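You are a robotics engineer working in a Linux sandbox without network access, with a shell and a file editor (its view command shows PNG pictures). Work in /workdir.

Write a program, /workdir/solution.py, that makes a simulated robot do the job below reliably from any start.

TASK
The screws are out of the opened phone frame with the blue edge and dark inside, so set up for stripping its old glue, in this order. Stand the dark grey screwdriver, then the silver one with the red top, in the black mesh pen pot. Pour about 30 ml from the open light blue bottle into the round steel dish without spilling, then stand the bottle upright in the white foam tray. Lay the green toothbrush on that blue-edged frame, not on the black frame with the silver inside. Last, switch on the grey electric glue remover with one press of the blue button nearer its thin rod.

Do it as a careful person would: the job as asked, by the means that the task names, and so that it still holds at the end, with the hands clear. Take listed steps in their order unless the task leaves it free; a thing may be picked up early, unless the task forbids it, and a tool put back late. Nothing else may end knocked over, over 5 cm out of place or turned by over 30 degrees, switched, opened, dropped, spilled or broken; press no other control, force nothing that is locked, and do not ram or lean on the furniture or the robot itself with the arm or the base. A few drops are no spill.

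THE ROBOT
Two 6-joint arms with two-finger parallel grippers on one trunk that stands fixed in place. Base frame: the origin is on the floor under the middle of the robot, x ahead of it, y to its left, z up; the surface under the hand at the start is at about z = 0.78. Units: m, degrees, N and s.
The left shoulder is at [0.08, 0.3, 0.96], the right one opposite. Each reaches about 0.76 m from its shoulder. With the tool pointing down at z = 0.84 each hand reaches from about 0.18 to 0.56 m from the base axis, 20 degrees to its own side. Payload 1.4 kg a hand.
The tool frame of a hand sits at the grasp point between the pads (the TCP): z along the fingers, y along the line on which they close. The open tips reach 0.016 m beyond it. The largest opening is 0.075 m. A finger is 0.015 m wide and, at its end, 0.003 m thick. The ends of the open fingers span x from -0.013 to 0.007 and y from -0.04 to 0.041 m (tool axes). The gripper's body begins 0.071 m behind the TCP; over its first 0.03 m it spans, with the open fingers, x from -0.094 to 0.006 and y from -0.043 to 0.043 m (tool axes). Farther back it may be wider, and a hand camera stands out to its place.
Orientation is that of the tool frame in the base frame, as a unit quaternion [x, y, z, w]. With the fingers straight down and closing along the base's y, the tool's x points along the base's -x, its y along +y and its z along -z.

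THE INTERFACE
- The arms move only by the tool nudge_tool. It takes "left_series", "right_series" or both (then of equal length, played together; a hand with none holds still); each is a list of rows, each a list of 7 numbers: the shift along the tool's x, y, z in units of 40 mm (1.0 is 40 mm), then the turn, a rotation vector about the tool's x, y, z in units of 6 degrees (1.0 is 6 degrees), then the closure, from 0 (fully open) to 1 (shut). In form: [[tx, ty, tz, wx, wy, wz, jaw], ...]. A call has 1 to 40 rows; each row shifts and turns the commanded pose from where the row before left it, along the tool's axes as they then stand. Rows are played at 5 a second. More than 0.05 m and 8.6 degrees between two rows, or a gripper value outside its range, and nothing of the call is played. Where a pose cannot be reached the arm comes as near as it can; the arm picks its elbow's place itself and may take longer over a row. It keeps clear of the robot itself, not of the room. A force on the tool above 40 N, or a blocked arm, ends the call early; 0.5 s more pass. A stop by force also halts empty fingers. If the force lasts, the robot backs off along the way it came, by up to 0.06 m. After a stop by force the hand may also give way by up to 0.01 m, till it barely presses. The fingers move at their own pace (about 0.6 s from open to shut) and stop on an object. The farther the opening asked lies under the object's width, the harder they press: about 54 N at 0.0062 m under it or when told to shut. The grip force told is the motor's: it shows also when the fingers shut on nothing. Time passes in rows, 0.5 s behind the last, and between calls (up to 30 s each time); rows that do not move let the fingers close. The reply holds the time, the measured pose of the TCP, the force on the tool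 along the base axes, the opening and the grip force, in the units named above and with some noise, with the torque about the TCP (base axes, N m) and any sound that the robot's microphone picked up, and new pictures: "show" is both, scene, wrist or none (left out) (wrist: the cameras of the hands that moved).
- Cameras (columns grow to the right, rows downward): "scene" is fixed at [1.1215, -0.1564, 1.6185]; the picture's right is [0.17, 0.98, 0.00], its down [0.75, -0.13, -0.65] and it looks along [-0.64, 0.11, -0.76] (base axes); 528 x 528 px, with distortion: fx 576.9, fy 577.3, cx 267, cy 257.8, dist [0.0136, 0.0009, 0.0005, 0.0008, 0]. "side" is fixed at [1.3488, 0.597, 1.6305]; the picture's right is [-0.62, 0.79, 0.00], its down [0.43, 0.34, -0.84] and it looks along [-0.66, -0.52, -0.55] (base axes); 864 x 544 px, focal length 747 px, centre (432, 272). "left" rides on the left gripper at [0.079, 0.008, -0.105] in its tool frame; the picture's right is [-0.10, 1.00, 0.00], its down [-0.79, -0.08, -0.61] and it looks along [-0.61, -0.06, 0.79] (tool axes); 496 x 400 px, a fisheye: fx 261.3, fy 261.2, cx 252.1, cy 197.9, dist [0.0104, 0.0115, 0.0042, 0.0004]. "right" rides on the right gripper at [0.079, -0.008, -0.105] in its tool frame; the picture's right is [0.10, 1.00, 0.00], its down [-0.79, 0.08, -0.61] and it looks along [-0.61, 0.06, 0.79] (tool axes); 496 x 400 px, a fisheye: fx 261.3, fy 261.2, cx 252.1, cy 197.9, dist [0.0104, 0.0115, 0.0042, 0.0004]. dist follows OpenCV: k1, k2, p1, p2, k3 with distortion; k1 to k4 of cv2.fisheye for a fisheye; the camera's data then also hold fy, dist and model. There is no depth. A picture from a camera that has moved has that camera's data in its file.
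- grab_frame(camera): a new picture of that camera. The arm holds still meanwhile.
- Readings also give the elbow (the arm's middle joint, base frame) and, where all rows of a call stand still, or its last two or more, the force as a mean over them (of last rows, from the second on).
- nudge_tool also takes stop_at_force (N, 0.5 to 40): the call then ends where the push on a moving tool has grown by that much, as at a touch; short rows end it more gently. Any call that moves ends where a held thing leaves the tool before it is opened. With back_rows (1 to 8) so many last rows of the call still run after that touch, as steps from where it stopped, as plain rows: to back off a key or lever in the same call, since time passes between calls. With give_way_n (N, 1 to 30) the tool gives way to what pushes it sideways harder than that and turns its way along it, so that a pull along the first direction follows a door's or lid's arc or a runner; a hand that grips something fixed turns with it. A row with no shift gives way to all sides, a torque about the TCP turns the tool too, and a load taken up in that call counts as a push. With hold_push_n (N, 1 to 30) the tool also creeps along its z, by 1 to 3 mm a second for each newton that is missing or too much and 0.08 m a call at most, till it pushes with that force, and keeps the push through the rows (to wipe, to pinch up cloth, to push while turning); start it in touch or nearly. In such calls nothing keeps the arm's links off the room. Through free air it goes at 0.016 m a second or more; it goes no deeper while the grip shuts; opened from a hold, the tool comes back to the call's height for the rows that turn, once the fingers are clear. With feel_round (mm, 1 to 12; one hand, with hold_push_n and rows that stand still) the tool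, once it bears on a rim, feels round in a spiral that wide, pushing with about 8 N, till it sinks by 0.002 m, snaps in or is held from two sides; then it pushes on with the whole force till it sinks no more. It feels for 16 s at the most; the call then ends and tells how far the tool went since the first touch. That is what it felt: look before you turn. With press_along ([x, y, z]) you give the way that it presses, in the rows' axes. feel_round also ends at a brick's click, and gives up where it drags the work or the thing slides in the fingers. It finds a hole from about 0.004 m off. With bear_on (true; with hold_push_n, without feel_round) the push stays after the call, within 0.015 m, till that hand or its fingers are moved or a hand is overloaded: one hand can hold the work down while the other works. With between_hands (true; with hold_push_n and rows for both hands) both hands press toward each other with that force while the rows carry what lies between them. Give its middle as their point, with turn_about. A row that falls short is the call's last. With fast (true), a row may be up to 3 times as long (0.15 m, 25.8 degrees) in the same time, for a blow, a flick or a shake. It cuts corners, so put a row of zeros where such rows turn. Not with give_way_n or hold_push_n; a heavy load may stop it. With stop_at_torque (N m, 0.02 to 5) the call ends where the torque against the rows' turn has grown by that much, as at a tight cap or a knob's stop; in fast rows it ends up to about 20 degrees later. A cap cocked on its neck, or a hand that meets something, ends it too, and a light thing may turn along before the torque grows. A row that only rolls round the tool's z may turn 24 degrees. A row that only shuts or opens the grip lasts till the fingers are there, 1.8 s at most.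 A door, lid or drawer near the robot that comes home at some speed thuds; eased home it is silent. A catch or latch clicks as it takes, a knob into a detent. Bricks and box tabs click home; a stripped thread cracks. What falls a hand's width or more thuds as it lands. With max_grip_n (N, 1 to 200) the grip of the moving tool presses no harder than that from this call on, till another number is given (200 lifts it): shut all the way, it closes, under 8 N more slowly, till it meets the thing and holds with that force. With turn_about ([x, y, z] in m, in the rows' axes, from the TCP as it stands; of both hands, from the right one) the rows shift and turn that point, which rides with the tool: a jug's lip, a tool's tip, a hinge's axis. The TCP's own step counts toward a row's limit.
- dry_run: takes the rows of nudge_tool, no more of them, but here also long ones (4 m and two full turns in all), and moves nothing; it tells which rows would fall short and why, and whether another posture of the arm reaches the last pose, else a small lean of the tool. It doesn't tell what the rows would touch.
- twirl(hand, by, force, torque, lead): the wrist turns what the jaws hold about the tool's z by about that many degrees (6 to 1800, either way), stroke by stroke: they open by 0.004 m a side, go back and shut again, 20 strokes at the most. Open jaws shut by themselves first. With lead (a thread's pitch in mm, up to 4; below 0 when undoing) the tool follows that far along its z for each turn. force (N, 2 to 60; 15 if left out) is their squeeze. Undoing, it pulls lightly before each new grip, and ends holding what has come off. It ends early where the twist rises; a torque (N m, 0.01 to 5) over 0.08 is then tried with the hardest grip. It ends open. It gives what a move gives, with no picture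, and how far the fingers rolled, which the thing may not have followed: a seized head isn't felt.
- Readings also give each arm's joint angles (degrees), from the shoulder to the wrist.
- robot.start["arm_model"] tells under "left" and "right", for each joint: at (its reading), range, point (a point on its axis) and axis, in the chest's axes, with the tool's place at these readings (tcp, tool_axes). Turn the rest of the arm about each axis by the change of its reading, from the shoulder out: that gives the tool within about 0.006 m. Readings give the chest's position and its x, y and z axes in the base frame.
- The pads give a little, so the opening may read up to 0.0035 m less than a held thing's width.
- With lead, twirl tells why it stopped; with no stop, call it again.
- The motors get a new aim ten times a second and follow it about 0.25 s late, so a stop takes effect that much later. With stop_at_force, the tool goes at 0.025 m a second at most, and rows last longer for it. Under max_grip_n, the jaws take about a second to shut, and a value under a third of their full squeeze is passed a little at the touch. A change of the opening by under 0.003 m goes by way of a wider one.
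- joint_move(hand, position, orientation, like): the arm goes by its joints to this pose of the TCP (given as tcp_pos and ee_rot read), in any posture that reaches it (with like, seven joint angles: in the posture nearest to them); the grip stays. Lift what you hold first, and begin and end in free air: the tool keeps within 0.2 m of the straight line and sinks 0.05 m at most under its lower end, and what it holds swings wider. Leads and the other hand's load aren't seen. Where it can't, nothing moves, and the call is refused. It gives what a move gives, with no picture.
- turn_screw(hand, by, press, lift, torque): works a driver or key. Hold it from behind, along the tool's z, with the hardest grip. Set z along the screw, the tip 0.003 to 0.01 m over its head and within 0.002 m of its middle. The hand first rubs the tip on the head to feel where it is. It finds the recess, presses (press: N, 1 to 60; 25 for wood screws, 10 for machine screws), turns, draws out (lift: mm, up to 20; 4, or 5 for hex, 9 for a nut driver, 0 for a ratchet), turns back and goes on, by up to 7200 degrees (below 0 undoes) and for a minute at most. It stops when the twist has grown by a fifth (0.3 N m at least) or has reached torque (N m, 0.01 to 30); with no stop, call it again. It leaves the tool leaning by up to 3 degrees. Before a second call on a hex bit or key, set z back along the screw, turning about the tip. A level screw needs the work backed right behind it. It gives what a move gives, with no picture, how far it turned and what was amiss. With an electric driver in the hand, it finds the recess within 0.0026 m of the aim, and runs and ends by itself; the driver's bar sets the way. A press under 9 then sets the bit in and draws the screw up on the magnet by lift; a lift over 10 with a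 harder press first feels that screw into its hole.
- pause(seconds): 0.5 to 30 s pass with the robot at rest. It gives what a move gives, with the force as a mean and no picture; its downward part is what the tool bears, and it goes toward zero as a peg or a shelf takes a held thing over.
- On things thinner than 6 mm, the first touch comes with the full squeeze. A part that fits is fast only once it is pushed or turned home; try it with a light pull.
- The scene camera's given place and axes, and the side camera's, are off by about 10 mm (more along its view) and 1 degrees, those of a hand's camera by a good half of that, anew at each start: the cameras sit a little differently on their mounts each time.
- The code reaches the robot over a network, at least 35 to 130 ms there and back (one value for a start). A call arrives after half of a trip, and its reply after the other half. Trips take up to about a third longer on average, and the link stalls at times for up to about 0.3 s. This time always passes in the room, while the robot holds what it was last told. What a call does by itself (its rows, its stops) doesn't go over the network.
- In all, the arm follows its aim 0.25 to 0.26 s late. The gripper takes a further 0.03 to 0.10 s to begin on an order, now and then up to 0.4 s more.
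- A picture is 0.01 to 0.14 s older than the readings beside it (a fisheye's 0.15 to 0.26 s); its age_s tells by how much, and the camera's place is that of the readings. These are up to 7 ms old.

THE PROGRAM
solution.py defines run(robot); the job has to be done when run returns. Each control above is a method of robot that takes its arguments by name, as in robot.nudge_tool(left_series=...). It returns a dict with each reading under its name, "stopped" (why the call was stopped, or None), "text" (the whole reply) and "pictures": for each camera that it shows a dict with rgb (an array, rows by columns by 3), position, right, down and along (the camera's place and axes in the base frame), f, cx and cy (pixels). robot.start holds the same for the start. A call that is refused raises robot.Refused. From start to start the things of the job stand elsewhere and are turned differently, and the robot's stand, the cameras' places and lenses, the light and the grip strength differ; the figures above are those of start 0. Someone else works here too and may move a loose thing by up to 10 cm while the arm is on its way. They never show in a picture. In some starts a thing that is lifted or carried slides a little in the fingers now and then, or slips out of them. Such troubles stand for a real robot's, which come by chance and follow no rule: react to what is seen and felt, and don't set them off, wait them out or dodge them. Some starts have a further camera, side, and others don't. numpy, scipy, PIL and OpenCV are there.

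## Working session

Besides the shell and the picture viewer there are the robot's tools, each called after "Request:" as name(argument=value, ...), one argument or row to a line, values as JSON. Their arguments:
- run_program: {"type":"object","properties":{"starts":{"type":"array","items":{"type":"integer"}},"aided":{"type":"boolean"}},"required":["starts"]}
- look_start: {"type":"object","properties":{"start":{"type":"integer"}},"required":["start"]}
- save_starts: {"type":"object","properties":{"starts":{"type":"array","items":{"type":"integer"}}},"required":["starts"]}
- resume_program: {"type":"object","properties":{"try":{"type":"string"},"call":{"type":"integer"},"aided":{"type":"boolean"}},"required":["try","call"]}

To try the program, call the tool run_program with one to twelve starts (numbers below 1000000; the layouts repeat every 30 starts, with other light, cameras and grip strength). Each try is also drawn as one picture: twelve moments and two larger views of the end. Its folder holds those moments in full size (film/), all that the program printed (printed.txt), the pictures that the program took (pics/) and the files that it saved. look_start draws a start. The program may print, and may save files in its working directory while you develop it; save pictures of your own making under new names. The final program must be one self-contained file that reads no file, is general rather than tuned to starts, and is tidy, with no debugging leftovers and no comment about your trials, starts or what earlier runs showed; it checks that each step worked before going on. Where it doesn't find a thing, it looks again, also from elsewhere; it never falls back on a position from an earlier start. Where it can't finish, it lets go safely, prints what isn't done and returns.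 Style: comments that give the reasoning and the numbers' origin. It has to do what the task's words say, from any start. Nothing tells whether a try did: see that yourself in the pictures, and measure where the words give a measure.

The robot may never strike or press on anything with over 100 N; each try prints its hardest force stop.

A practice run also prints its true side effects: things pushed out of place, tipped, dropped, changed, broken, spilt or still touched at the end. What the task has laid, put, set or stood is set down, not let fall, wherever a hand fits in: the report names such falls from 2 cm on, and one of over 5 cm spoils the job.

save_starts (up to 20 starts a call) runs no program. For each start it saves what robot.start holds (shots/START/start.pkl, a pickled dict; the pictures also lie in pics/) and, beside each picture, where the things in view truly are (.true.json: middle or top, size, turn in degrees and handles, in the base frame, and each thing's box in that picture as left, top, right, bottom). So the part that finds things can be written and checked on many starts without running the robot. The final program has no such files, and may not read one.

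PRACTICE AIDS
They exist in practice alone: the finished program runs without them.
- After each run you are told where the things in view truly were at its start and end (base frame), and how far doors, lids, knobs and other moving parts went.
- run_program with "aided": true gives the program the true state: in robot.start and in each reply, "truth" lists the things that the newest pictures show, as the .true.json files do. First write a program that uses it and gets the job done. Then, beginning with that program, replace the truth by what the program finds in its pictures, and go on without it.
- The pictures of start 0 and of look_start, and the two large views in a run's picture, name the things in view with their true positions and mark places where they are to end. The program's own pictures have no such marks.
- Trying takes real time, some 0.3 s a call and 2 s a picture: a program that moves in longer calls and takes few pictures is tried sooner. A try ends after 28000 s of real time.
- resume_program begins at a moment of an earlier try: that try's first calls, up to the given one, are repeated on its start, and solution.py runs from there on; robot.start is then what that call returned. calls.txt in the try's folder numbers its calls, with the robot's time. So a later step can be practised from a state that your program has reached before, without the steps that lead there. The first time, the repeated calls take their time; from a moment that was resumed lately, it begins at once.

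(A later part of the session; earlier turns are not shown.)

```bash
cd /workdir && cat src/i_job.py
```

```text
# ---------------------------------------------------------------------------
# The job
# ---------------------------------------------------------------------------

class Job(Handler):
    WANTED = 30.0   # ml
    # Near the horizontal, one more degree tips out a wedge of the bottle's inside: 32 mm wide
    # and from 22 to 122 mm behind the lip, which makes 4 ml. At other tilts it is less.
    FLOW = 4.0
    FIRST_TILT = 80.0   # degrees; even a full bottle has given less than 20 ml by then

    def __init__(self, robot):
        super().__init__(robot)
        self.released = {}     # model -> the pose in which it was let go at its place
        self.gauge = None
        self.poured, self.tilted = 0.0, None   # ml in the dish; the bottle's greatest tilt so far
        self.clicked, self.dark_display = False, None

    def settle_in(self, model, target, way_to, seen, may_turn=False):
        """Bring a thing to its place, unless it is there already, and see that it is."""
        if model in self.released and seen():
            return
        arm = next((arm for arm in self.arms.values() if arm.thing is model), None)
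        arm = arm or self.fetch(model, [way_to(self.locate(target)[0])], may_turn)
        self.released[model] = self.deliver(arm, way_to, target)
        if model.tube:
            self.remember(model, self.released[model])
        if not seen():
            raise Setback(f"the {model.name} is not to be seen at the {target.name}")

    # -- the screwdrivers

    def in_pot(self, model):
        """Whether a screwdriver's cap shows at the pot's rim, as it does when the tip is on the floor."""
        views = []
        for slant in (0.0, 0.4, 0.4):
            views.append(self.peek(self.places[POT][:3, 3] + 0.08 * UP, slant, avoid=views))
            _, pot = self.nearby(POT, self.places[POT], views[-1:])

            def frames(direction, lean, back):
                return standing(pot, model, direction, lean, 0 * lean, back, 0 * lean)
            score, numbers = optimise(lambda numbers: POTTED[model].score(frames(*numbers), views[-1:]),
                                      [(-np.pi, np.pi), (0.2, 0.72), (0.02, 0.037)], self.random)
            note("in pot", model, score, numbers, pot, views[-1])  #D
            if score > 0.75:   # a cap that is merely out of sight scores up to 0.7
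                self.potted[model] = pose(position=-pot[:3, 3]) @ frames(*numbers)
                self.remember(POT, self.places[POT])
                break
        return model in self.potted

    def stand_driver(self, model):
        self.settle_in(model, POT, lambda pot: into_pot(pot, model), lambda: self.in_pot(model), may_turn=True)

    # -- the bottle

    def measure(self, arm):
        """The millilitres in the dish, seen past the bottle from always the same place."""
        for _ in range(3):
            dish = self.places[DISH]
            lookout = self.gauge and pose(position=dish[:3, 3]) @ self.gauge.lookout
            if not (self.gauge and self.gauge.camera == arm.side and arm.slack(arm.chain.backward(lookout)) > 0.03
                    and arm.gap(arm.chain.backward(lookout)) > -0.02):
                # Refraction shifts the floor's picture the more, the lower the camera looks in.
                self.gauge, lookout = None, self.viewpoint([arm], dish[:3, 3] + 0.01 * UP, 0.92, 0.08, far=0.17)[1]
            arm.travel(lookout)
            arm.settle(lookout, 0.002)
            view = arm.look()
            self.check_hold(arm, view)
            if self.still_there(DISH, [view]):
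                self.gauge = self.gauge or Gauge(view, dish, self.poured)
                amount, match = self.gauge.read(view, dish)
                note("gauge", self.tilted, amount, match, dish)  #D
                return amount
            self.locate(DISH)
        raise Setback("the inside of the dish cannot be seen")

    def tip(self, arm, frames, numbers, aim):
        """Tilt the bottle to `aim` degrees, wait for the flow to end, and tilt it back."""
        def sweep(start, end, pace):
            tilts = np.linspace(start, end, 2 + int(abs(end - start) / 4))[1:]
            arm.drive(arm.chain.backward(frames(*numbers, tilts) @ inverse(arm.hold)), pace)

        def tilt():
            return np.degrees(np.arccos((arm.tool @ arm.hold)[2, 2]))

        # The soft joints are up to 2 degrees off their command, so the last bit is crept up on.
        command = aim - 3
        try:
            sweep(ENTRY_TILT, 70, GENTLE)
            sweep(70, command, CREEP)
            while tilt() < aim - 0.25 and command < aim + 4:
                step = np.clip(0.8 * (aim - tilt()), 0.3, 1.5)
                sweep(command, command + step, CREEP)
                command += step
            arm.send([arm.aim] * 25)   # the flow dies away within 5 s
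            note("tipped", aim, command, tilt(), apply(arm.tool @ arm.hold, BOTTLE_LIP[None] * UP)[0] - self.places[DISH][:3, 3], arm.look())  #D
        finally:
            reached = tilt()
            if self.poured:   # a reckoning, which stands only if the dish has to be gauged from a new place
                self.poured += self.FLOW * max(reached - self.tilted, 0)
            self.tilted = max(reached, self.tilted or 0)
            sweep(reached, ENTRY_TILT, GENTLE)

    def pour(self):
        """Tilt the bottle a little farther each time, and measure what is in the dish in between."""
        ways = [over_dish(self.locate(DISH)[0]), into_tray(self.locate(TRAY)[0])]
        arm = self.fetch(BOTTLE, ways)
        for _ in range(12):
            self.poured = self.measure(arm)
            missing = self.WANTED - self.poured
            if missing < 2.5:
                print(f"The dish holds about {self.poured:.0f} ml.")
                return
            # A bottle that holds enough has begun to run by 95 degrees, and is empty at 112.
            if (self.tilted or 0) > (112 if self.poured > 5 else 95):
                break
            # No step can give more than is missing; a long one is cut short for safety.
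            step = missing / self.FLOW * (0.8 if missing > 10 else 1.0)
            self.tip(arm, *self.approach(arm, over_dish, DISH), self.tilted + step if self.tilted else self.FIRST_TILT)
        raise Setback(f"the bottle gives no more than {self.poured:.0f} ml")

    def rests(self, model, target, look, reach):
        """Whether a thing is seen with that look, no farther than `reach` from the target's middle."""
        views = []
        for slant in (*look.slants[::-1], 0.4):
            guess = self.released[model]
            views.append(self.peek(apply(guess, model.shape[:, :3]).mean(0), slant, avoid=views))
            score, frame = self.nearby(look, look.lying(*guess[:2, 3], heading(guess)), views[-2:])
            _, place = self.nearby(target, self.places[target], views[-2:])
            offset = (inverse(place) @ frame)[:2, 3]
            note("rests", model, score, frame, _, place, offset, views[-1])  #D
            if score > self.FAIR and (abs(offset) < reach).all():
                return True
        return False

    def stand_bottle(self):
        # The tray's floor is 170 by 80 mm and the bottle 37 mm wide.
        self.settle_in(BOTTLE, TRAY, into_tray, lambda: self.rests(BOTTLE, TRAY, STOOD_BOTTLE, (0.065, 0.024)))

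    # -- the toothbrush and the glue remover

    def lay_toothbrush(self):
        # The frame is 150 by 72 mm.
        self.settle_in(TOOTHBRUSH, FRAME, onto_frame, lambda: self.rests(TOOTHBRUSH, FRAME, LAID_BRUSH, (0.04, 0.025)))

    def display(self):
        """The glue remover's pose, and how brightly the letters stand out on the display between its buttons."""
        frame, views = self.locate(REMOVER)
        points = apply(frame, spots(np.linspace(-0.031, -0.011, 30), np.linspace(-0.003, 0.003, 8), 0.0265)[:, :3])
        glow = np.mean([np.diff(np.percentile(view.sample(view.smooth, points)[:, 1], [10, 90])) for view in views])
        note("display", glow)  #D
        return frame, glow

    def press(self, frame):
        """Press the power button with the shut fingertips; returns whether it clicked."""
        def tools(spin, pitch, roll):
            slanted = turn("z", spin) @ turn("y", pitch) @ turn("x", roll) @ DOWN
            # The lowest part of the fingertips (10 by 6 mm) is to meet the button's middle, 28 mm up.
            low = np.clip(-10 * slanted[..., 2, :2], -1, 1) * [0.005, 0.003]
            return pose(position=frame[:3, 3] + 0.028 * UP) @ slanted @ shift(-0.001 - low[..., 0], -low[..., 1], -TIP)

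        options = []
        for arm in self.arms.values():
            self.park(arm)
        for arm in self.arms.values():
            def merit(numbers):
                run = shift(z=np.array([0.05, -0.003])) @ tools(*numbers)[:, None]
                return arm.merit([(run, 0.0, NOTHING, ())]) - 0.5 * np.hypot(*numbers[1:])
            value, numbers = self.best_of(merit, [(-np.pi, np.pi), (-0.5, 0.5), (-0.3, 0.3)])
            note("plan", arm.side, value, numbers)  #D
            options.append((value, arm, tools(*numbers)))
        value, arm, tool = max(options, key=lambda option: option[0])
        if value < 0:
            raise Setback("no hand can reach the power button")
        arm.opening = 0.05
        arm.travel(shift(z=0.05) @ tool)
        view = arm.look()
        score, seen = REMOVER.refit(frame, [view])
        note("hover", REMOVER, score, seen, drift(seen, frame), view)  #D
        if score < 0.6 or drift(seen, frame) > 0.008:
            raise Setback("the glue remover is no longer where it was")
        tool = pose(position=(seen - frame)[:3, 3] / 2) @ tool
        arm.grip(0.0)
        arm.line(shift(z=0.02) @ tool, GENTLE)
        arm.settle(shift(z=0.012) @ tool, 0.002)
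        arm.settle(shift(z=0.006) @ tool)
        # Down in small steps, never back, so that there is one press only. The soft joints
        # give about 1 mm for each newton, so even the last step presses with under 15 N.
        start = arm.aim
        for depth in np.arange(0.002, 0.025, 0.002):
            arm.send([shift(z=-depth) @ start])
            note("press", depth, (arm.tool - tool)[:3, 3], arm.reply[arm.side + "_ft_force"])  #D
            if "click" in arm.reply.get("heard", ""):
                self.clicked = True
                break
        arm.line(shift(z=0.05) @ tool, GENTLE)

    def switch_on(self):
        """One press only: a second one would switch it off again."""
        frame, glow = self.display()
        self.dark_display = self.dark_display or glow
        if not self.clicked and glow < 1.5 * self.dark_display:
            self.press(frame)
            _, glow = self.display()
        if not self.clicked and glow < 1.5 * self.dark_display:
            raise Setback("the power button gave no click and the display is still dim")

    # -- the whole

    def work(self, todo):
        """Do the steps in their order. After a setback a step begins again, from what is then seen."""
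        setbacks = 0
        while todo and setbacks < 5:
            task, step = todo[0]
            try:
                if setbacks:
                    self.recover()
                else: check(self, str(len(STEPS) - len(todo)))  #D
                step(self)
                print("Done:", task)
                todo, setbacks = todo[1:], 0
            except (Setback, self.robot.Refused) as trouble:
                print(f"Could not {task}: {trouble}.")
                note("SETBACK", trouble)  #D
                setbacks += 1
        try:
            self.recover()
        except (Setback, self.robot.Refused) as trouble:
            print(f"The hands could not be cleared: {trouble}.")
        for task, _ in todo:
            print("Not done:", task)


STEPS = [("get to know the bench", Job.get_bearings),
         ("find the things", Job.take_stock),
         ("stand the dark grey screwdriver in the pen pot", lambda job: job.stand_driver(GREY_DRIVER)),
         ("stand the silver screwdriver in the pen pot", lambda job: job.stand_driver(SILVER_DRIVER)),
         ("pour 30 ml into the steel dish", Job.pour),
         ("stand the bottle in the foam tray", Job.stand_bottle),
         ("lay the toothbrush on the blue-edged frame", Job.lay_toothbrush),
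         ("switch on the glue remover", Job.switch_on)]


def run(robot):
    Job(robot).work(STEPS)
```

```bash
cd /workdir && cat src/h_hands.py
```

```text
# ---------------------------------------------------------------------------
# Finding, taking and putting down
# ---------------------------------------------------------------------------

class Handler(Cell):
    SURE, FAIR = 0.8, 0.7                  # things score 0.85 and more in close pictures, look-alikes under 0.8
    EXTENT = (0.05, -0.9), (0.9, 0.7)      # the part of the bench that the arms can reach
    ROOMY = 0.33                           # a plan with this merit leaves the fingers some 6 mm

    def __init__(self, robot):
        super().__init__(robot)
        self.places = {}   # model -> its pose, as last seen
        self.potted = {}   # screwdriver -> its pose from the pot's foot
        self.random = np.random.default_rng(0)

    # -- finding

    def remember(self, model, frame):
        self.places[model] = frame
        if model.tube:
            self.room.note_tube(model.name, frame[:2, 3], *model.tube)
        for driver, inside in self.potted.items():
            self.room.shapes[driver.name] = carried(pose(position=self.places[POT][:3, 3]) @ inside, driver.shape)

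    def take_stock(self):
        views = self.survey.views
        tops = {level: TopView(views, level, *self.EXTENT) for level in {model.level for model in THINGS}}
        for model in THINGS:
            for _, frame in model.find(views, tops[model.level])[:1]:
                self.remember(model, frame)

    def guesses(self, model):
        """Where to look for a thing: where it was last, then what new and ever wider looks suggest."""
        if model in self.places:
            yield self.places[model]
        for wider in (0, 3):
            views = []
            for arm in self.arms.values():
                if wider and not arm.thing:
                    views += self.look_round(arm, wider)
                self.park(arm)
            views += self.watch()
            for score, frame in model.find(views, TopView(views, model.level, *self.EXTENT))[:2]:
                note("guess", model, score, frame)  #D
                if score > 0.45:
                    yield frame

    def nearby(self, model, guess, views):
        """The best score and pose at the guess, or else within 0.2 m of it."""
        best = model.refit(guess, views, 0.003)
        if best[0] < self.SURE:
            top = TopView(views, model.level, guess[:2, 3] - 0.2, guess[:2, 3] + 0.2)
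            best = max([best, *model.find(views, top)], key=lambda fit: fit[0])
        return best

    def inspect(self, model, guess):
        """A thing's score and pose in two new close pictures of the guess, and those pictures."""
        middle, views = apply(guess, model.shape[:, :3]).mean(0), []
        if model.tube:
            self.room.tubes["guess"] = guess[:2, 3], *model.tube
        for slant in model.slants:
            views.append(self.peek(middle, slant, far=0.25 if model in (POT, BOTTLE) else 0.19, avoid=views))
        self.room.tubes.pop("guess", None)
        score, frame = self.nearby(model, guess, views)
        note("locate", model, score, frame, views)  #D
        # A find off to the side does not count: half of it may be out of sight.
        return score * (apart(frame, guess) < 0.02), frame, views

    def locate(self, model):
        """Where a thing is now, and the close pictures that show it."""
        def inspections():
            for guess in self.guesses(model):
                for _ in range(3):
                    score, frame, views = self.inspect(model, guess)
                    yield score, frame, views
                    # It may have been moved, perhaps between the two pictures.
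                    score, guess = self.nearby(model, guess, views[-1:] + self.watch())
                    note("moved?", model, score, guess)  #D
                    if score < 0.6:
                        break
                    self.remember(model, guess)

        best = 0, None
        for score, frame, views in inspections():
            if score > self.SURE:
                break
            best = max(best, (score, frame), key=lambda fit: fit[0])
        else:   # in poor light a fair likeness has to do, if there is no better one on the whole bench
            score, frame, views = self.inspect(model, best[1]) if best[0] > self.FAIR else (0, None, None)
        if score < self.FAIR:
            raise Setback(f"the {model.name} is not to be found")
        self.remember(model, frame)
        return frame, views

    def still_there(self, model, views):
        score, frame = model.refit(self.places[model], views, 0.003)
        note("there?", model, score, drift(frame, self.places[model]), views)  #D
        return score > 0.57 and drift(frame, self.places[model]) < 0.009

    def free_places(self, model):
        """Resting poses on the bare bench, with 25 mm of room all round."""
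        top = TopView(self.watch(), 0.0, *self.EXTENT)
        parts, _ = ndimage.label(top.shows(BARE) == 0)
        bare = (parts == 0) | (np.bincount(parts.ravel())[parts] < 12)   # specks of dirt do not count
        room = ndimage.distance_transform_edt(bare, sampling=top.CELL).astype(np.float32)
        cells = top.grid[::12, ::12][room[::12, ::12] > 0.025]
        cell, yaw = combinations(np.arange(len(cells)), np.arange(16) * np.pi / 8)
        places = model.lying(*cells[cell, :2].T, yaw)
        if len(places):
            places = places[(top.sample(room, apply(places, model.shape[:, :3])) - model.shape[:, 3]).min(1) > 0.02]
        return self.random.permutation(places)

    # -- planning

    def best_of(self, merit, bounds):
        """The random search can get stuck, so it starts anew while the plan is tight."""
        results = [optimise(merit, bounds, self.random)]
        while len(results) < 4 and -5 < max(value for value, _ in results) < 0.55:
            results.append(optimise(merit, bounds, self.random))
        return max(results, key=lambda result: result[0])

    def plan_grasp(self, model, grasp, frames, ways, opening):
        """How to take a thing so that these ways go best too: the merit, the arm and its pose.

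        The thing may lie at any one of `frames`; the one that is best is returned last.
        """
        options, count = [], 1 + len(grasp.bounds)
        bounds = [(0, len(frames) - 0.01), *grasp.bounds] + [bound for _, more in ways for bound in more]
        for arm in self.arms.values():
            def merit(numbers):
                frame = frames[numbers[0].astype(int)]
                tool = grasp.tools(frame, *numbers[1:count])
                return fetching_merit(arm, model, frame, tool, opening, ways, numbers[count:])
            value, numbers = self.best_of(merit, bounds)
            note("plan", model, arm.side, value, numbers)  #D
            frame = frames[int(numbers[0])]
            options.append((value, arm, grasp.tools(frame, *numbers[1:count]), frame))
        return max(options, key=lambda option: option[0])

    def plan_way(self, arm, way):
        """The best numbers for a way, with the thing as it lies in the hand."""
        value, numbers = self.best_of(lambda numbers: carrying_merit(arm, arm.thing, arm.hold, [way], numbers), way[1])
        note("way", arm.thing, arm.side, value, numbers)  #D
        if value < 0.05:
            raise Setback(f"the {arm.thing.name} cannot get there as it is held")
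        return numbers

    def turning_plan(self, model, frame, ways, opening):
        """How to lay a screwdriver on a free place from which it gets into the pot more easily."""
        places = self.free_places(model)
        if not len(places):
            return 0, None, None, None
        grasps = [(arm, TURNING_GRASPS[model].tools(frame, tilt, flip))
                  for arm in self.arms.values() for tilt in (-0.3, 0, 0.3, 0.55) for flip in (0, 1)]
        merits = np.array([fetching_merit(arm, model, frame, np.tile(tool, (len(places), 1, 1)), opening,
                                          [onto_bench(places)], [np.arange(len(places))]) for arm, tool in grasps])
        easy = merits.max(0) >= min(0.7, merits.max() - 0.1)
        second, _, _, place = self.plan_grasp(model, GRASPS[model], places[easy], ways, GRASPS[model].width + 0.018)
        merits = merits[:, drift(places, place).argmin()]
        return min(merits.max(), second), *grasps[merits.argmax()], place

    # -- taking

    def fetch(self, model, ways, may_turn=False):
        """Find a thing and take it in a way that suits what is to follow; returns the arm."""
        frame, views = self.locate(model)
        for arm in self.arms.values():
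            self.park(arm)
        grasp = GRASPS[model]
        merit, arm, tool, _ = self.plan_grasp(model, grasp, frame[None], ways, grasp.fingers(frame, views)[0])
        if may_turn and merit < self.ROOMY:
            turning = TURNING_GRASPS[model]
            better, turner, first, place = self.turning_plan(model, frame, ways, turning.fingers(frame, views)[0])
            if better > merit + 0.1:
                self.take(turner, first, model, turning, views)
                self.remember(model, self.deliver(turner, lambda _: onto_bench(place[None])))
                return self.fetch(model, ways)
        if merit < 0.1:
            raise Setback(f"no hand can take the {model.name} to its place")
        self.take(arm, tool, model, grasp, views)
        return arm

    def take(self, arm, tool, model, grasp, views):
        """Grasp a thing that has just been located in these views, and lift it."""
        frame = self.places[model]
        opening, aside = grasp.fingers(frame, views)
        hold = inverse(tool) @ frame
        self.park(arm.other)
        arm.opening = max(opening, 0.05)
        arm.travel(tool @ shift(z=-0.06))
        view = arm.look()
        score, seen = model.refit(frame, [view], 0.004)
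        note("hover", model, score, seen, drift(seen, frame), view)  #D
        for tall in (POT, BOTTLE, DISH): tall is model or note("near", tall, apart(tool, self.places[tall]), tall.score(self.places[tall][None], [view, *self.watch()])[0]) if apart(tool, self.places[tall]) < 0.3 else 0  #D
        if score < 0.6 or drift(seen, frame) > 0.015:
            raise Setback(f"the {model.name} is no longer where it was")
        # This picture is taken in nearly the posture of the grasp, so it has the last word sideways.
        # Along its line of sight it is good to 3 mm only.
        error = (seen @ inverse(hold) - tool)[:3, 3]
        across = tool[:3, 1] * (error @ tool[:3, 1])
        along = (error - across) * (1 - 0.003 / max(np.linalg.norm(error - across), 0.003))
        frame = pose(position=across + along) @ frame
        tool = pose(position=across + along + aside * frame[:3, 1]) @ tool
        arm.opening = opening
        arm.line(tool @ shift(z=-0.025))
        arm.settle(tool @ shift(z=-0.02), 0.002)
        miss = arm.settle(tool)
        note("down", model, miss, arm.tool)  #D
        if miss > 0.005:
            raise Setback(f"something is in the way of the fingers at the {model.name}")
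        arm.grip(0.0)
        note("shut", model, arm.width, arm.look())  #D
        if not grasp.width - 0.0055 < arm.width < grasp.width + 0.004:   # the pads give by up to 3.5 mm
            raise Setback(f"the fingers did not close on the {model.name}")
        # The pads centre the thing and square it, so only its place between them is in question.
        actual = inverse(arm.tool) @ frame
        swing = turn("y", rotvec(actual @ inverse(hold))[1])
        arm.carry(model, pose((swing @ hold)[:3, :3], actual[:3, 3] * [1, 0, 1]))
        self.room.tubes.pop(model.name, None)
        arm.line(shift(z=0.075 if model is BOTTLE else 0.04) @ arm.tool, GENTLE)
        self.check_hold(arm, arm.look())

    def check_hold(self, arm, view):
        """Make sure that the thing is still in the hand; returns whether it lies there as before."""
        model = arm.thing
        note("hold", model, arm.width, view, arm.hold)  #D
        if arm.width < 0.003:
            raise Setback(f"the {model.name} has slipped out of the fingers")
        return True

    # -- putting down

    def approach(self, arm, way_to, target):
        """Bring the held thing to where its way to the target begins; returns that way and its numbers.

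        On the way there the target may be moved or the thing may slide, so both are looked at again.
        """
        confirmed = target is None
        for _ in range(5):
            way = way_to(self.places.get(target))
            self.park(arm.other)
            numbers = self.plan_way(arm, way)
            entry = way[0](*numbers)[0] @ inverse(arm.hold)
            arm.travel(entry)
            arm.settle(entry, 0.003)
            view = arm.look()
            if not self.check_hold(arm, view):
                continue
            if confirmed or self.still_there(target, [view, *self.watch()]):
                return way[0], numbers
            before = self.places[target]
            confirmed = drift(self.locate(target)[0], before) < 0.005   # then the arm only hid it
        raise Setback(f"the {arm.thing.name} cannot be lined up with its place")

    def deliver(self, arm, way_to, target=None):
        """Put the held thing down and withdraw; returns the pose in which it was let go."""
        model = arm.thing
        frames, numbers = self.approach(arm, way_to, target)
        run = frames(*numbers) @ inverse(arm.hold)
        arm.line(blend(run[-1], run[0], 0.008 / apart(run[-1], run[0])), GENTLE)
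        miss = arm.settle(run[-1], 0.0015)
        view = arm.look()  #D
        note("put", model, miss, arm.width, view)  #D
        if target: self.still_there(target, [view, *self.watch()])  #D
        # The last millimetres may be missing because it has touched down already.
        if miss > 0.018:
            raise Setback(f"the {model.name} met something on its way down")
        arm.grip(release_width(model))
        arm.carry(None)
        for tool in withdrawal(model, run):
            arm.line(tool, GENTLE)
        return frames(*numbers)[-1]

    def recover(self):
        """After a setback: put down whatever is held, on a free place, and take both hands away."""
        for arm in self.arms.values():
            model = arm.thing
            if model and arm.width < 0.003:
                # It has slipped out, and is somewhere below the hand. It gets a wide berth till it is found.
                frame = arm.tool @ arm.hold
                self.places[model] = model.lying(*frame[:2, 3], heading(frame))
                if model.tube:
                    self.room.tubes[model.name] = frame[:2, 3], model.tube[0] + 0.03, model.tube[1], 1.0
                arm.carry(None)
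            elif not model and arm.width < FULL_OPEN - 0.01:
                arm.grip(arm.width + 0.01)
            if arm.tool[2, 3] < BENCH + 0.13:
                try:
                    arm.line(shift(z=0.04 if arm.thing else 0.01) @ arm.tool @ shift(z=0 if arm.thing else -0.04), GENTLE)
                except Setback:
                    pass   # the way to the rest pose is planned from wherever the hand is
            self.park(arm)
        for arm in self.arms.values():
            model = arm.thing
            if model:
                way = onto_bench(np.array([self.places[model], *self.free_places(model)]))
                self.remember(model, self.deliver(arm, lambda _: way))
                self.park(arm)
```

```bash
cd /workdir && cat src/a_geometry.py src/c_motion.py
```

```text
from contextlib import contextmanager

import cv2
import numpy as np
from scipy import ndimage, sparse
from scipy.sparse import csgraph
from scipy.sparse.linalg import spsolve
from scipy.spatial.transform import Rotation

BENCH = 0.78        # height of the work surface, from the robot's description
FULL_OPEN = 0.075   # the gripper's largest opening
UP = np.array([0.0, 0.0, 1.0])
SIDES = ("left", "right")


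class Setback(Exception):
    """A step did not work out; the message tells why."""


# ---------------------------------------------------------------------------
# Geometry. A pose is a 4 x 4 matrix; most helpers take whole stacks of them.
# ---------------------------------------------------------------------------

def unit(v):
    v = np.asarray(v, float)
    return v / np.linalg.norm(v, axis=-1, keepdims=True)


def skew(v):
    half = np.zeros(v.shape[:-1] + (3, 3))
    half[..., 1, 0], half[..., 0, 2], half[..., 2, 1] = v[..., 2], v[..., 1], v[..., 0]
    return half - half.swapaxes(-1, -2)


def pose(rotation=np.eye(3), position=np.zeros(3)):
    rotation, position = np.asarray(rotation, float), np.asarray(position, float)
    out = np.zeros(np.broadcast_shapes(rotation.shape[:-2], position.shape[:-1]) + (4, 4))
    out[..., :3, :3], out[..., :3, 3], out[..., 3, 3] = rotation, position, 1
    return out


def shift(x=0.0, y=0.0, z=0.0):
    return pose(position=np.stack(np.broadcast_arrays(x, y, z), -1))


def turn(axis, angle):
    """A turn by `angle` (radians) about the axis "x", "y" or "z", or about a unit vector."""
    k = skew(np.eye(3)["xyz".index(axis)] if isinstance(axis, str) else axis)
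    angle = np.asarray(angle, float)[..., None, None]
    return pose(np.eye(3) + np.sin(angle) * k + (1 - np.cos(angle)) * (k @ k))


def twist(six):
    """The pose for a rotation vector followed by a position."""
    return pose(Rotation.from_rotvec(six[:3]).as_matrix(), six[3:])


def rotvec(frame):
    return Rotation.from_matrix(frame[..., :3, :3]).as_rotvec()


def inverse(frame):
    back = frame[..., :3, :3].swapaxes(-1, -2)
    return pose(back, -(back @ frame[..., :3, 3:])[..., 0])


def apply(frame, points):
    return points @ frame[..., :3, :3].swapaxes(-1, -2) + frame[..., None, :3, 3]


def from_axes(axes, position):
    """The pose with these (rounded) x, y and z axes."""
    u, _, v = np.linalg.svd(np.array(axes, float).T)
    return pose(u @ v, position)


def blend(a, b, part):
    """The pose `part` of the way from a to b, along a straight line and the shortest turn."""
    swing = Rotation.from_rotvec(part * rotvec(inverse(a) @ b)).as_matrix()
    return pose(a[:3, :3] @ swing, a[:3, 3] + part * (b[:3, 3] - a[:3, 3]))


def heading(frame):
    """The direction of a frame's x axis, seen from above."""
    return np.arctan2(frame[..., 1, 0], frame[..., 0, 0])


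def apart(a, b):
    return np.linalg.norm(a[..., :3, 3] - b[..., :3, 3], axis=-1)


def alike(a, b, distance, angle):
    return apart(a, b) < distance and np.linalg.norm(rotvec(inverse(a) @ b)) < angle


def drift(a, b):
    """How far a thing has moved between two poses, at its worst end."""
    ends = np.array([[-0.06, 0, 0], [0.06, 0, 0]])
    return np.linalg.norm(apply(a, ends) - apply(b, ends), axis=-1).max(-1)


def combinations(*choices):
    """One flat array for each choice; together they list every combination."""
    return [grid.ravel() for grid in np.meshgrid(*choices, indexing="ij")]


DOWN = turn("y", np.pi)   # fingers straight down, closing along y


class Chain:
    """One arm's kinematics in the base frame, from the robot's own arm model."""

    JOINTS = [0, 1, 3, 4, 5, 6]   # the third of the seven listed joints does not exist on this arm

    def __init__(self, start, side):
        model = start["arm_model"][side]
        chest = from_axes(start["chest axes"], start["chest position"])
        self.at = np.radians(model["at"])[self.JOINTS]
        self.limits = np.radians(model["range"])[self.JOINTS]
        self.points = apply(chest, np.array(model["point"])[self.JOINTS])
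        self.axes = unit(np.array(model["axis"])[self.JOINTS]) @ chest[:3, :3].T
        self.home = chest @ from_axes(model["tool_axes"], model["tcp"])
        # The closed-form inverse needs the link sizes. They are read off in a square posture:
        # the arm ahead, the upper arm upright and the hand straight down.
        self.square = np.radians([0, 0, 90, 90, 90, 0])
        points, axes = self.joints(self.square)
        self.tool = self.forward(self.square)
        self.base, self.shoulder = points[0], points[1]
        self.upper, self.fore = points[2] - points[1], points[3] - points[2]
        self.drop = points[3, 2] - points[4, 2]
        self.wrist = apply(inverse(self.tool), np.array([[*points[5, :2], points[4, 2]]]))[0]
        self.signs = np.sign([axes[0, 2], axes[4, 0], axes[5, 2]])

    def links(self, q):
        """How each link is displaced from the model's posture."""
        out, total = [], np.eye(4)
        for j in range(6):
            step = turn(self.axes[j], q[..., j] - self.at[j])
            step[..., :3, 3] = self.points[j] - step[..., :3, :3] @ self.points[j]
            total = total @ step
            out.append(total)
        return np.stack(out, -3)

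    def forward(self, q):
        return self.links(q)[..., 5, :, :] @ self.home

    def joints(self, q):
        """A point on each joint's axis, and the axis."""
        links = self.links(q)
        return (apply(links, self.points[:, None])[..., 0, :],
                (links[..., :3, :3] @ self.axes[..., None])[..., 0])

    def outreach(self, q):
        """How far the wrist lies ahead of the base's axis; over it, the arm would have to whirl round."""
        shoulder, elbow, pitch = np.moveaxis(np.cumsum((q - self.square)[..., 1:4], -1), -1, 0)
        return (self.shoulder[0] - self.base[0] - self.drop * np.sin(pitch)
                + sum(link[0] * np.cos(angle) + link[2] * np.sin(angle)
                      for link, angle in ((self.upper, shoulder), (self.fore, elbow))))

    def backward(self, tool):
        """Joint angles, elbow up, for a tool pose; NaN where the arm is too short."""
        wrist = apply(tool, self.wrist[None])[..., 0, :] - self.base
        bearing = np.arctan2(wrist[..., 1], wrist[..., 0])
        local = turn("z", -bearing) @ tool
        pitch = np.arctan2(local[..., 0, 2], local[..., 2, 2]) % (2 * np.pi)
        yaw = np.arcsin(np.clip(local[..., 1, 2], -1, 1))
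        rest = turn("x", -yaw) @ turn("y", np.pi - pitch) @ local @ inverse(self.tool)
        roll = np.arctan2(rest[..., 1, 0], rest[..., 0, 0])
        offset = self.shoulder - self.base
        out = np.hypot(wrist[..., 0], wrist[..., 1]) - offset[0] - self.drop * np.sin(pitch)
        high = wrist[..., 2] - offset[2] - self.drop * np.cos(pitch)
        a, b = np.linalg.norm(self.upper), np.linalg.norm(self.fore)
        with np.errstate(invalid="ignore"):
            bend = np.arccos((out ** 2 + high ** 2 - a * a - b * b) / (2 * a * b))
        lean = np.arctan2(out, high) - np.arctan2(b * np.sin(bend), a + b * np.cos(bend))
        shoulder = lean - np.arctan2(self.upper[0], self.upper[2])
        elbow = lean + bend - np.arctan2(self.fore[0], self.fore[2]) - shoulder
        return self.square + np.stack([bearing * self.signs[0], shoulder, elbow,
                                       pitch - np.pi - shoulder - elbow,
                                       yaw * self.signs[1], roll * self.signs[2]], -1)


# ---------------------------------------------------------------------------
# The hand's shape, in the tool frame
# ---------------------------------------------------------------------------

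TIP = 0.016   # how far the fingertips reach beyond the TCP
# A finger is a triangular plate with its straight edge on the camera's side. Sections of it,
# measured in the hand cameras' pictures: z, the x of its slanted edge, its thickness.
FINGER = np.array([[TIP, -0.004, 0.003], [0.004, -0.012, 0.004], [-0.016, -0.026, 0.009],
                   [-0.039, -0.048, 0.017], [-0.052, -0.066, 0.024], [-0.060, -0.094, 0.025]])
FINGER_EDGE = 0.006


def finger_points(opening, sign, count=12):
    """Points on the four long edges of one finger and down the middle of its back."""
    z = np.linspace(TIP, FINGER[-1, 0], count)
    slant, thick = (np.interp(-z, -FINGER[:, 0], FINGER[:, k]) for k in (1, 2))
    edge = np.full(count, FINGER_EDGE)
    lines = [(edge, 0 * z), (slant, 0 * z), (edge, thick), (slant, thick / 2), ((edge + slant) / 2, thick)]
    return np.vstack([np.c_[x, sign * (opening / 2 + y), z] for x, y in lines])


# ---------------------------------------------------------------------------
# What the arms must keep clear of
# ---------------------------------------------------------------------------

def balls(points, radius):
    """Rows of x, y, z and radius: the form in which all moving shapes are checked."""
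    points = np.asarray(points, float)
    return np.concatenate([points, np.broadcast_to(radius, points.shape[:-1])[..., None]], -1)


def carried(frame, shape):
    """A shape of balls given in a frame, in the base frame."""
    return balls(apply(frame, shape[..., :3]), shape[..., 3])


def gap_between(a, b):
    """The least gap between two shapes (or stacks of shapes) of balls."""
    apart = np.linalg.norm(a[..., :, None, :3] - b[..., None, :, :3], axis=-1)
    return (apart - a[..., :, None, 3] - b[..., None, :, 3]).min((-1, -2))


def gap_to_tube(shape, centre, radius, height, wall):
    """The least gap to an upright tube on the bench; a wall thicker than the radius makes it solid."""
    off = np.linalg.norm(shape[..., :2] - centre[:2], axis=-1)
    aside = np.maximum(off - radius, radius - wall - off)
    above = shape[..., 2] - BENCH - height
    outside = np.hypot(np.maximum(aside, 0), np.maximum(above, 0))
    return (outside + np.minimum(np.maximum(aside, above), 0) - shape[..., 3]).min(-1)


def soft_least(terms):
    """Close to the least of the terms, but it also gains a little from each of the others."""
    return np.where(terms.min(0) > 0, (np.maximum(terms, 1e-6) ** -4).sum(0) ** -0.25, terms.min(0))


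class Room:
    """A cautious height map of the bench, plus the tall things of the job as exact shapes."""

    CELL = 0.008
    FLAT, TALLEST = 0.025, 0.26   # phones and tools lying down; a spray can

    def __init__(self):
        self.xs, self.ys = np.arange(-0.1, 1.0, self.CELL), np.arange(-0.95, 0.95, self.CELL)
        self.zs = np.arange(0, self.TALLEST + 0.1, self.CELL)
        # name -> centre, radius, height, wall; the first is the post in the middle of the beam
        self.tubes = {"post": (np.zeros(2), 0.05, 1.0, 0.05)}
        self.shapes = {}   # name -> balls
        self.set_heights(np.full((len(self.xs), len(self.ys)), self.TALLEST))

    def carve(self, views):
        """Wherever a camera sees the bench or its mat through a point, that point is free."""
        levels = self.zs[self.zs < self.TALLEST]
        grid = plan_grid(self.xs, self.ys, BENCH)
        hull, votes = np.full(grid.shape[:2], self.TALLEST), np.zeros(grid.shape[:2], int)
        for view in views:
            ground = cv2.erode(view.shows(GROUND), np.ones((3, 3)))
            free = np.array([view.sample(ground, grid + z * UP) > 0.9 for z in levels])
            hull = np.minimum(hull, np.where(free.any(0), levels[free.argmax(0)], self.TALLEST))
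            votes += free[0]
        # Beside the bench no bench is seen either, but nothing stands there.
        top = np.zeros(votes.shape, np.uint8)
        seen = cv2.erode((votes >= 2).astype(np.uint8), np.ones((3, 3)))
        cv2.fillConvexPoly(top, cv2.convexHull(cv2.findNonZero(seen)), 1)
        hull = ndimage.grey_opening(hull * top, 3)
        # Over a flat thing the carving leaves a tent, which rises no steeper than the cameras look
        # down. Only what is steeper or higher than that counts as tall.
        inward = ndimage.distance_transform_edt(hull > 0, sampling=self.CELL)
        tall = ndimage.binary_dilation(hull > np.minimum(0.045 + inward, 0.12), iterations=5)
        self.set_heights(np.where(tall, hull, np.minimum(hull, self.FLAT)))

    def set_heights(self, heights):
        self.heights = heights
        solid = self.zs <= heights[..., None]
        self.distance = ndimage.distance_transform_edt(~solid, sampling=self.CELL).astype(np.float32)

    def note_tube(self, name, centre, radius, height, wall):
        """Keep an exact shape for this thing, in place of its coarse outline in the height map."""
        self.tubes[name] = centre, radius, height, wall
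        near = np.hypot(self.xs[:, None] - centre[0], self.ys - centre[1]) < radius + 0.03
        if self.heights[near].max(initial=0) > self.FLAT:
            self.set_heights(np.where(near, np.minimum(self.heights, self.FLAT), self.heights))

    @contextmanager
    def wary(self):
        """Meanwhile the pot and the bottle count as 10 cm wider all round, since someone may have moved them."""
        tubes, top = self.tubes, 0.135   # as high as the longer screwdriver in the pot
        self.tubes = {name: (tube[0], tube[1] + 0.1, top, 1.0) if 0.05 < tube[2] < top else tube
                      for name, tube in tubes.items()}
        try:
            yield
        finally:
            self.tubes = tubes

    def gap(self, shape, skip=(), over=0.0):
        """The least gap of a shape to the room; the height map counts only from `over` upward."""
        cells = (shape[..., :3] - [self.xs[0], self.ys[0], BENCH - over]) / self.CELL
        distance = ndimage.map_coordinates(self.distance, np.moveaxis(cells, -1, 0), order=1, mode="nearest")
        gaps = [(distance - shape[..., 3]).min(-1)]
        gaps += [gap_to_tube(shape, *tube) for name, tube in self.tubes.items() if name not in skip]
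        gaps += [gap_between(shape, other) for name, other in self.shapes.items() if name not in skip]
        return np.min(gaps, 0)


# ---------------------------------------------------------------------------
# One arm: its moves are planned in true poses and sent in the poses that it reads
# ---------------------------------------------------------------------------

# The gripper's body, its motors, and the camera on its stalk (tool frame).
HAND = np.vstack([balls(np.stack(combinations([-0.082, -0.044, -0.006], [-0.032, 0, 0.032], -0.08), 1), 0.017),
                  [[-0.044, 0, -0.115, 0.035], [-0.044, 0, -0.165, 0.04], [-0.085, 0, -0.105, 0.02],
                   [0.035, 0, -0.118, 0.012], [0.083, 0, -0.112, 0.026]]])
# Two corners of the beam that carries the arms, with the berth that the robot gives it (by dry runs).
BEAM = np.array([[-0.17, -0.45, 0.6], [0.175, 0.45, 0.875]])
NOTHING = np.zeros((0, 4))
# Paces, as metres and degrees in a row.
STEADY, LOADED, GENTLE, CREEP = (0.04, 8.0), (0.025, 5.0), (0.012, 3.0), (0.006, 1.5)
SAFE_TILT = np.radians(56)   # the bottle's narrow neck keeps even a full load in up to about 70 degrees


class Arm:
    def __init__(self, robot, side, survey, room):
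        self.robot, self.side, self.survey, self.room = robot, side, survey, room
        self.chain, self.reply = survey.chains[side], robot.start
        self.other = None
        self.aim = self.told             # the commanded pose, which the rows add up from
        self.opening = self.width        # the commanded opening
        self.random = np.random.default_rng(0)
        self.carry(None)

    def carry(self, thing, hold=np.eye(4)):
        """Note what the hand holds, and that thing's pose in the tool frame."""
        self.thing, self.hold = thing, hold
        self.load = carried(hold, thing.shape) if thing else NOTHING

    # -- readings

    @property
    def told(self):
        return pose(Rotation.from_quat(self.reply[self.side + "_ee_rot"]).as_matrix(),
                    self.reply[self.side + "_tcp_pos"])

    @property
    def tool(self):
        return self.survey.correct(self.side, self.told)

    @property
    def q(self):
        return np.radians(self.reply[self.side + "_joint angles"])[Chain.JOINTS] + self.survey.offsets[self.side]

    @property
    def width(self):
        return self.reply[self.side + "_grip_width"]

    def look(self):
        """A picture from this hand, once it is at rest (the pictures are up to 0.26 s old)."""
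        self.send([self.aim], show="wrist")
        picture = self.reply["pictures"][self.side]
        view = self.survey.place(View(self.side, picture, self.told, self.width))
        return view.hide(np.vstack([carried(self.tool, self.load), self.other.bulk()]))

    def bulk(self):
        """Balls that cover the whole arm and its load."""
        fingers = balls(np.vstack([finger_points(self.width, sign, 6) for sign in (-1, 1)]), 0.008)
        return np.vstack([self.limbs(self.q), carried(self.tool, np.vstack([HAND, fingers, self.load]))])

    # -- checks on postures; q may be a whole stack of them

    def slack(self, q):
        """How far (radians) the joints stay from their ends and from the postures where they jump."""
        told = q - self.survey.offsets[self.side]
        low = self.chain.limits[:, 0].copy()
        low[2] = np.radians(25)   # the arm is fully stretched at 14 degrees
        ends = np.minimum(told - low, self.chain.limits[:, 1] - told).min(-1)
        return np.nan_to_num(np.minimum(ends, 5 * (self.chain.outreach(told) - 0.04)), nan=-1)

    def limbs(self, q):
        """Balls along the upper arm and the forearm, and for the wrist's motor."""
        points, _ = self.chain.joints(q)
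        wrist = apply(self.chain.forward(q), self.chain.wrist[None])[..., 0, :]
        part = np.linspace(0, 1, 5)[:, None]
        runs = [points[..., k, None, :] * (1 - part) + points[..., k + 1, None, :] * part for k in (1, 2)]
        return balls(np.concatenate([*runs, (wrist + 1.7 * (points[..., 4, :] - wrist))[..., None, :]], -2), 0.04)

    def gaps(self, q, opening=None, load=None, skip=(), working=False):
        """The least gaps of the arm, the hand, and the fingers with the load; below 0 where the robot would balk.

        When `working`, the fingers and the load may come down among flat things (up to 4 cm).
        """
        tool, limbs = self.chain.forward(q), self.limbs(q)
        opening, load = self.width if opening is None else opening, self.load if load is None else load
        fingers = balls(np.vstack([finger_points(opening, sign, 10) for sign in (-1, 1)]), 0.0)
        hand, slim = carried(tool, HAND), np.concatenate([carried(tool, fingers), carried(tool, load)], -2)
        whole = np.concatenate([hand, slim[..., ::7, :], limbs[..., -1:, :]], -2)
        to_beam = np.linalg.norm(whole[..., :3] - np.clip(whole[..., :3], *BEAM), axis=-1) - whole[..., 3]
        own = np.min([to_beam.min(-1), gap_between(whole, limbs[..., :4, :]) - 0.02,
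                      gap_between(whole[..., len(HAND) - 1:-1, :], limbs[..., 4:9, :]) - 0.015], 0)
        others = np.vstack([self.other.limbs(self.other.q), carried(self.other.tool, HAND[-5:]),
                            carried(self.other.tool, np.array([[0, 0, -0.02, 0.05]]))])
        arm = np.minimum(self.room.gap(limbs[..., 4:, :]),
                         gap_between(np.concatenate([whole, limbs[..., 4:, :]], -2), others) - 0.02)
        return np.array([np.where(own > 0, arm, np.minimum(arm, own)), self.room.gap(hand),
                         self.room.gap(slim, skip, 0.04 if working else 0.0)])

    def gap(self, q, opening=None):
        """The least gap of all; below 0 also where an open bottle in the hand would lean too far."""
        gap = self.gaps(q, opening).min(0)
        if self.thing and self.thing.spills:
            margin = (self.chain.forward(q) @ self.hold)[..., 2, 2] - np.cos(SAFE_TILT)
            gap = np.where(margin > 0, gap, np.minimum(gap, 0.2 * margin))
        return gap

    def merit(self, legs):
        """How good each of many plans is: 0 is barely possible and 1 is comfortable.

        A leg is: tool poses (plans, steps, 4, 4), the opening, the load, and the things to be touched.
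        """
        postures = [self.chain.backward(leg[0]) for leg in legs]
        slack = np.min([self.slack(q).min(-1) for q in postures], 0)
        merit = slack - 10
        possible = np.flatnonzero(slack > 0.03)[:500]
        for part in (possible[i:i + 100] for i in range(0, len(possible), 100)):
            terms = [slack[None, part] / 0.2]
            for q, (_, opening, load, skip) in zip(postures, legs):
                gaps = self.gaps(q[part], opening, load if load.ndim == 2 else load[part, None], skip, True)
                terms.append(np.maximum(gaps.min(-1), -0.1) / [[0.03], [0.02], [0.014]])
            merit[part] = soft_least(np.vstack(terms))
        return merit

    # -- moves

    def rows(self, aims):
        """The rows that lead from the present commanded pose through these."""
        steps = inverse(np.array([self.aim, *aims[:-1]])) @ np.array(aims)
        closure = np.full(len(steps), np.clip(1 - self.opening / FULL_OPEN, 0, 1))
        return {self.side + "_series": np.c_[steps[:, :3, 3] / 0.04, np.degrees(rotvec(steps)) / 6, closure].tolist()}

    def send(self, aims, **options):
        """Play one row for each of these commanded poses."""
        for i in range(0, len(aims), 40):
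            self.reply = self.robot.nudge_tool(**self.rows(aims[i:i + 40]), **options)
            self.aim = aims[i:i + 40][-1]
            trouble = self.reply["stopped"] or next((key for key in self.reply if "out of reach" in key), None)
            # The soft joints trail by up to 13 mm and 2.2 degrees. More means that the robot has
            # held the arm back to keep it clear of itself, which it does without a word.
            if not alike(self.told, self.aim, 0.024, 0.065):
                trouble = trouble or "held back"
            if trouble:
                self.regain_aim()
                raise Setback(f"the {self.side} arm did not finish its move ({trouble})")

    def regain_aim(self):
        """After a stop the commanded pose is unknown; a move to where the hand is sets it anew."""
        self.aim = self.told
        try:
            self.reply = self.robot.joint_move(
                hand=self.side, position=list(self.reply[self.side + "_tcp_pos"]),
                orientation=list(self.reply[self.side + "_ee_rot"]), like=list(self.reply[self.side + "_joint angles"]))
        except self.robot.Refused:
            pass

    def aims(self, postures, pace):
        """Commanded poses through these true postures, in steps no longer than the pace."""
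        told = np.vstack([self.chain.backward(self.aim), postures - self.survey.offsets[self.side]])
        told[0] = np.where(np.isnan(told[0]), told[1], told[0])
        dense = np.vstack([np.linspace(a, b, 2 + int(abs(b - a).max() / 0.02))[1:] for a, b in zip(told, told[1:])])
        dense = np.vstack([told[0], dense])
        tools = self.chain.forward(dense)
        steps = inverse(tools[:-1]) @ tools[1:]
        effort = np.max([np.linalg.norm(steps[:, :3, 3], axis=1) / pace[0],
                         np.degrees(np.linalg.norm(rotvec(steps), axis=1)) / pace[1],
                         np.degrees(abs(np.diff(dense, axis=0)).max(1)) / (1.5 * pace[1])], 0)
        effort = np.r_[0, np.cumsum(effort + 1e-9)]
        marks = np.linspace(0, effort[-1], int(np.ceil(effort[-1])) + 1)[1:]
        return self.chain.forward(np.stack([np.interp(marks, effort, joint) for joint in dense.T], 1))

    def drive(self, postures, pace=STEADY, **options):
        self.send(self.aims(postures, pace), **options)

    def allowed(self, postures):
        """Whether the robot's own check against meeting itself passes this path."""
        aims = self.aims(postures, STEADY)
        aims = aims[np.unique(np.linspace(0, len(aims) - 1, 40).astype(int))]
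        return not any("fall short" in key for key in self.robot.dry_run(**self.rows(aims)))

    def line(self, goal, pace=STEADY, **options):
        """Go straight to a true pose."""
        start = self.tool
        postures = self.chain.backward(np.array([blend(start, goal, part) for part in np.linspace(0, 1, 9)[1:]]))
        if self.slack(postures[-1]) < -0.02 or np.isnan(postures).any():
            raise Setback(f"the {self.side} arm cannot follow its path")
        self.drive(postures, pace, **options)

    def settle(self, goal, within=0.001):
        """The soft joints stop some millimetres short; aim beyond the goal until the hand is there."""
        wanted, offsets = self.chain.backward(goal), self.survey.offsets[self.side]
        for _ in range(5):
            aim = self.chain.backward(self.aim) + 0.85 * (wanted - self.chain.backward(self.tool))
            # Friction and sag make up 13 mm and 2.2 degrees at most; a longer lead would be pressing on something.
            if apart(self.tool, goal) < within or not alike(*self.chain.forward(np.array([aim, wanted - offsets])), 0.016, 0.05):
                break
            self.drive([aim + offsets], GENTLE)
        return apart(self.tool, goal)

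    def travel(self, goal):
        """Go to a true pose by a path of postures that keeps clear of everything."""
        start, end = self.q, self.chain.backward(goal)
        if self.slack(end) < 0:
            raise Setback(f"the {self.side} arm cannot reach its goal")
        ends = self.gap(np.array([start, end]))

        def berth(a, b):
            """The least gap on an edge; leaving and arriving at a tight spot does not count."""
            run = np.linspace(a, b, 3 + int(abs(b - a).max() / 0.04))
            gaps, tools = self.gap(run), self.chain.forward(run)
            excused = np.min([ends[k] - 0.004 + 0.15 * apart(tools, tool) for k, tool in enumerate((self.tool, goal))], 0)
            return gaps[gaps < excused].min(initial=1) if self.slack(run[1:]).min() > -0.02 else -1

        # A roadmap of postures: above and behind both ends, then ever more scattered ones.
        nodes = [self.chain.backward(shift(z=rise) @ tool @ shift(z=-back)) for tool in (self.tool, goal)
                 for rise, back in ((0.05, 0), (0.11, 0), (0.04, 0.05))]
        nodes, berths = [start, end] + [q for q in nodes if self.slack(q) > 0], {}
        for wanted, scatter in zip(np.geomspace(0.03, 0.01, 14), np.linspace(0.1, 0.45, 14)):
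            lengths = abs(np.array(nodes)[:, None] - nodes).max(-1) + 0.1
            while True:   # edges are checked only once they lie on the shortest route
                for edge, gap in berths.items():
                    lengths[edge] *= gap >= wanted
                before = csgraph.dijkstra(lengths, indices=0, return_predecessors=True)[1]
                if before[1] < 0:
                    break
                route = [1]
                while route[0]:
                    route.insert(0, before[route[0]])
                unchecked = [edge for edge in zip(route, route[1:]) if edge not in berths]
                if not unchecked:
                    return self.drive(np.array(nodes)[route[1:]], LOADED if self.thing else STEADY)
                berths[unchecked[-1]] = berth(*(nodes[k] for k in unchecked[-1]))
            more = start + self.random.random((80, 1)) * (end - start)
            more += scatter * self.random.normal([0, -0.7, 0, -0.4, 0, 0], 1, more.shape)
            more = more[self.slack(more) > 0.05]
            nodes += list(more[self.gap(more) > 0.035][:3])
        raise Setback(f"the {self.side} arm finds no clear path")

    def grip(self, opening, **options):
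        self.opening = opening
        self.send([self.aim], **options)
```

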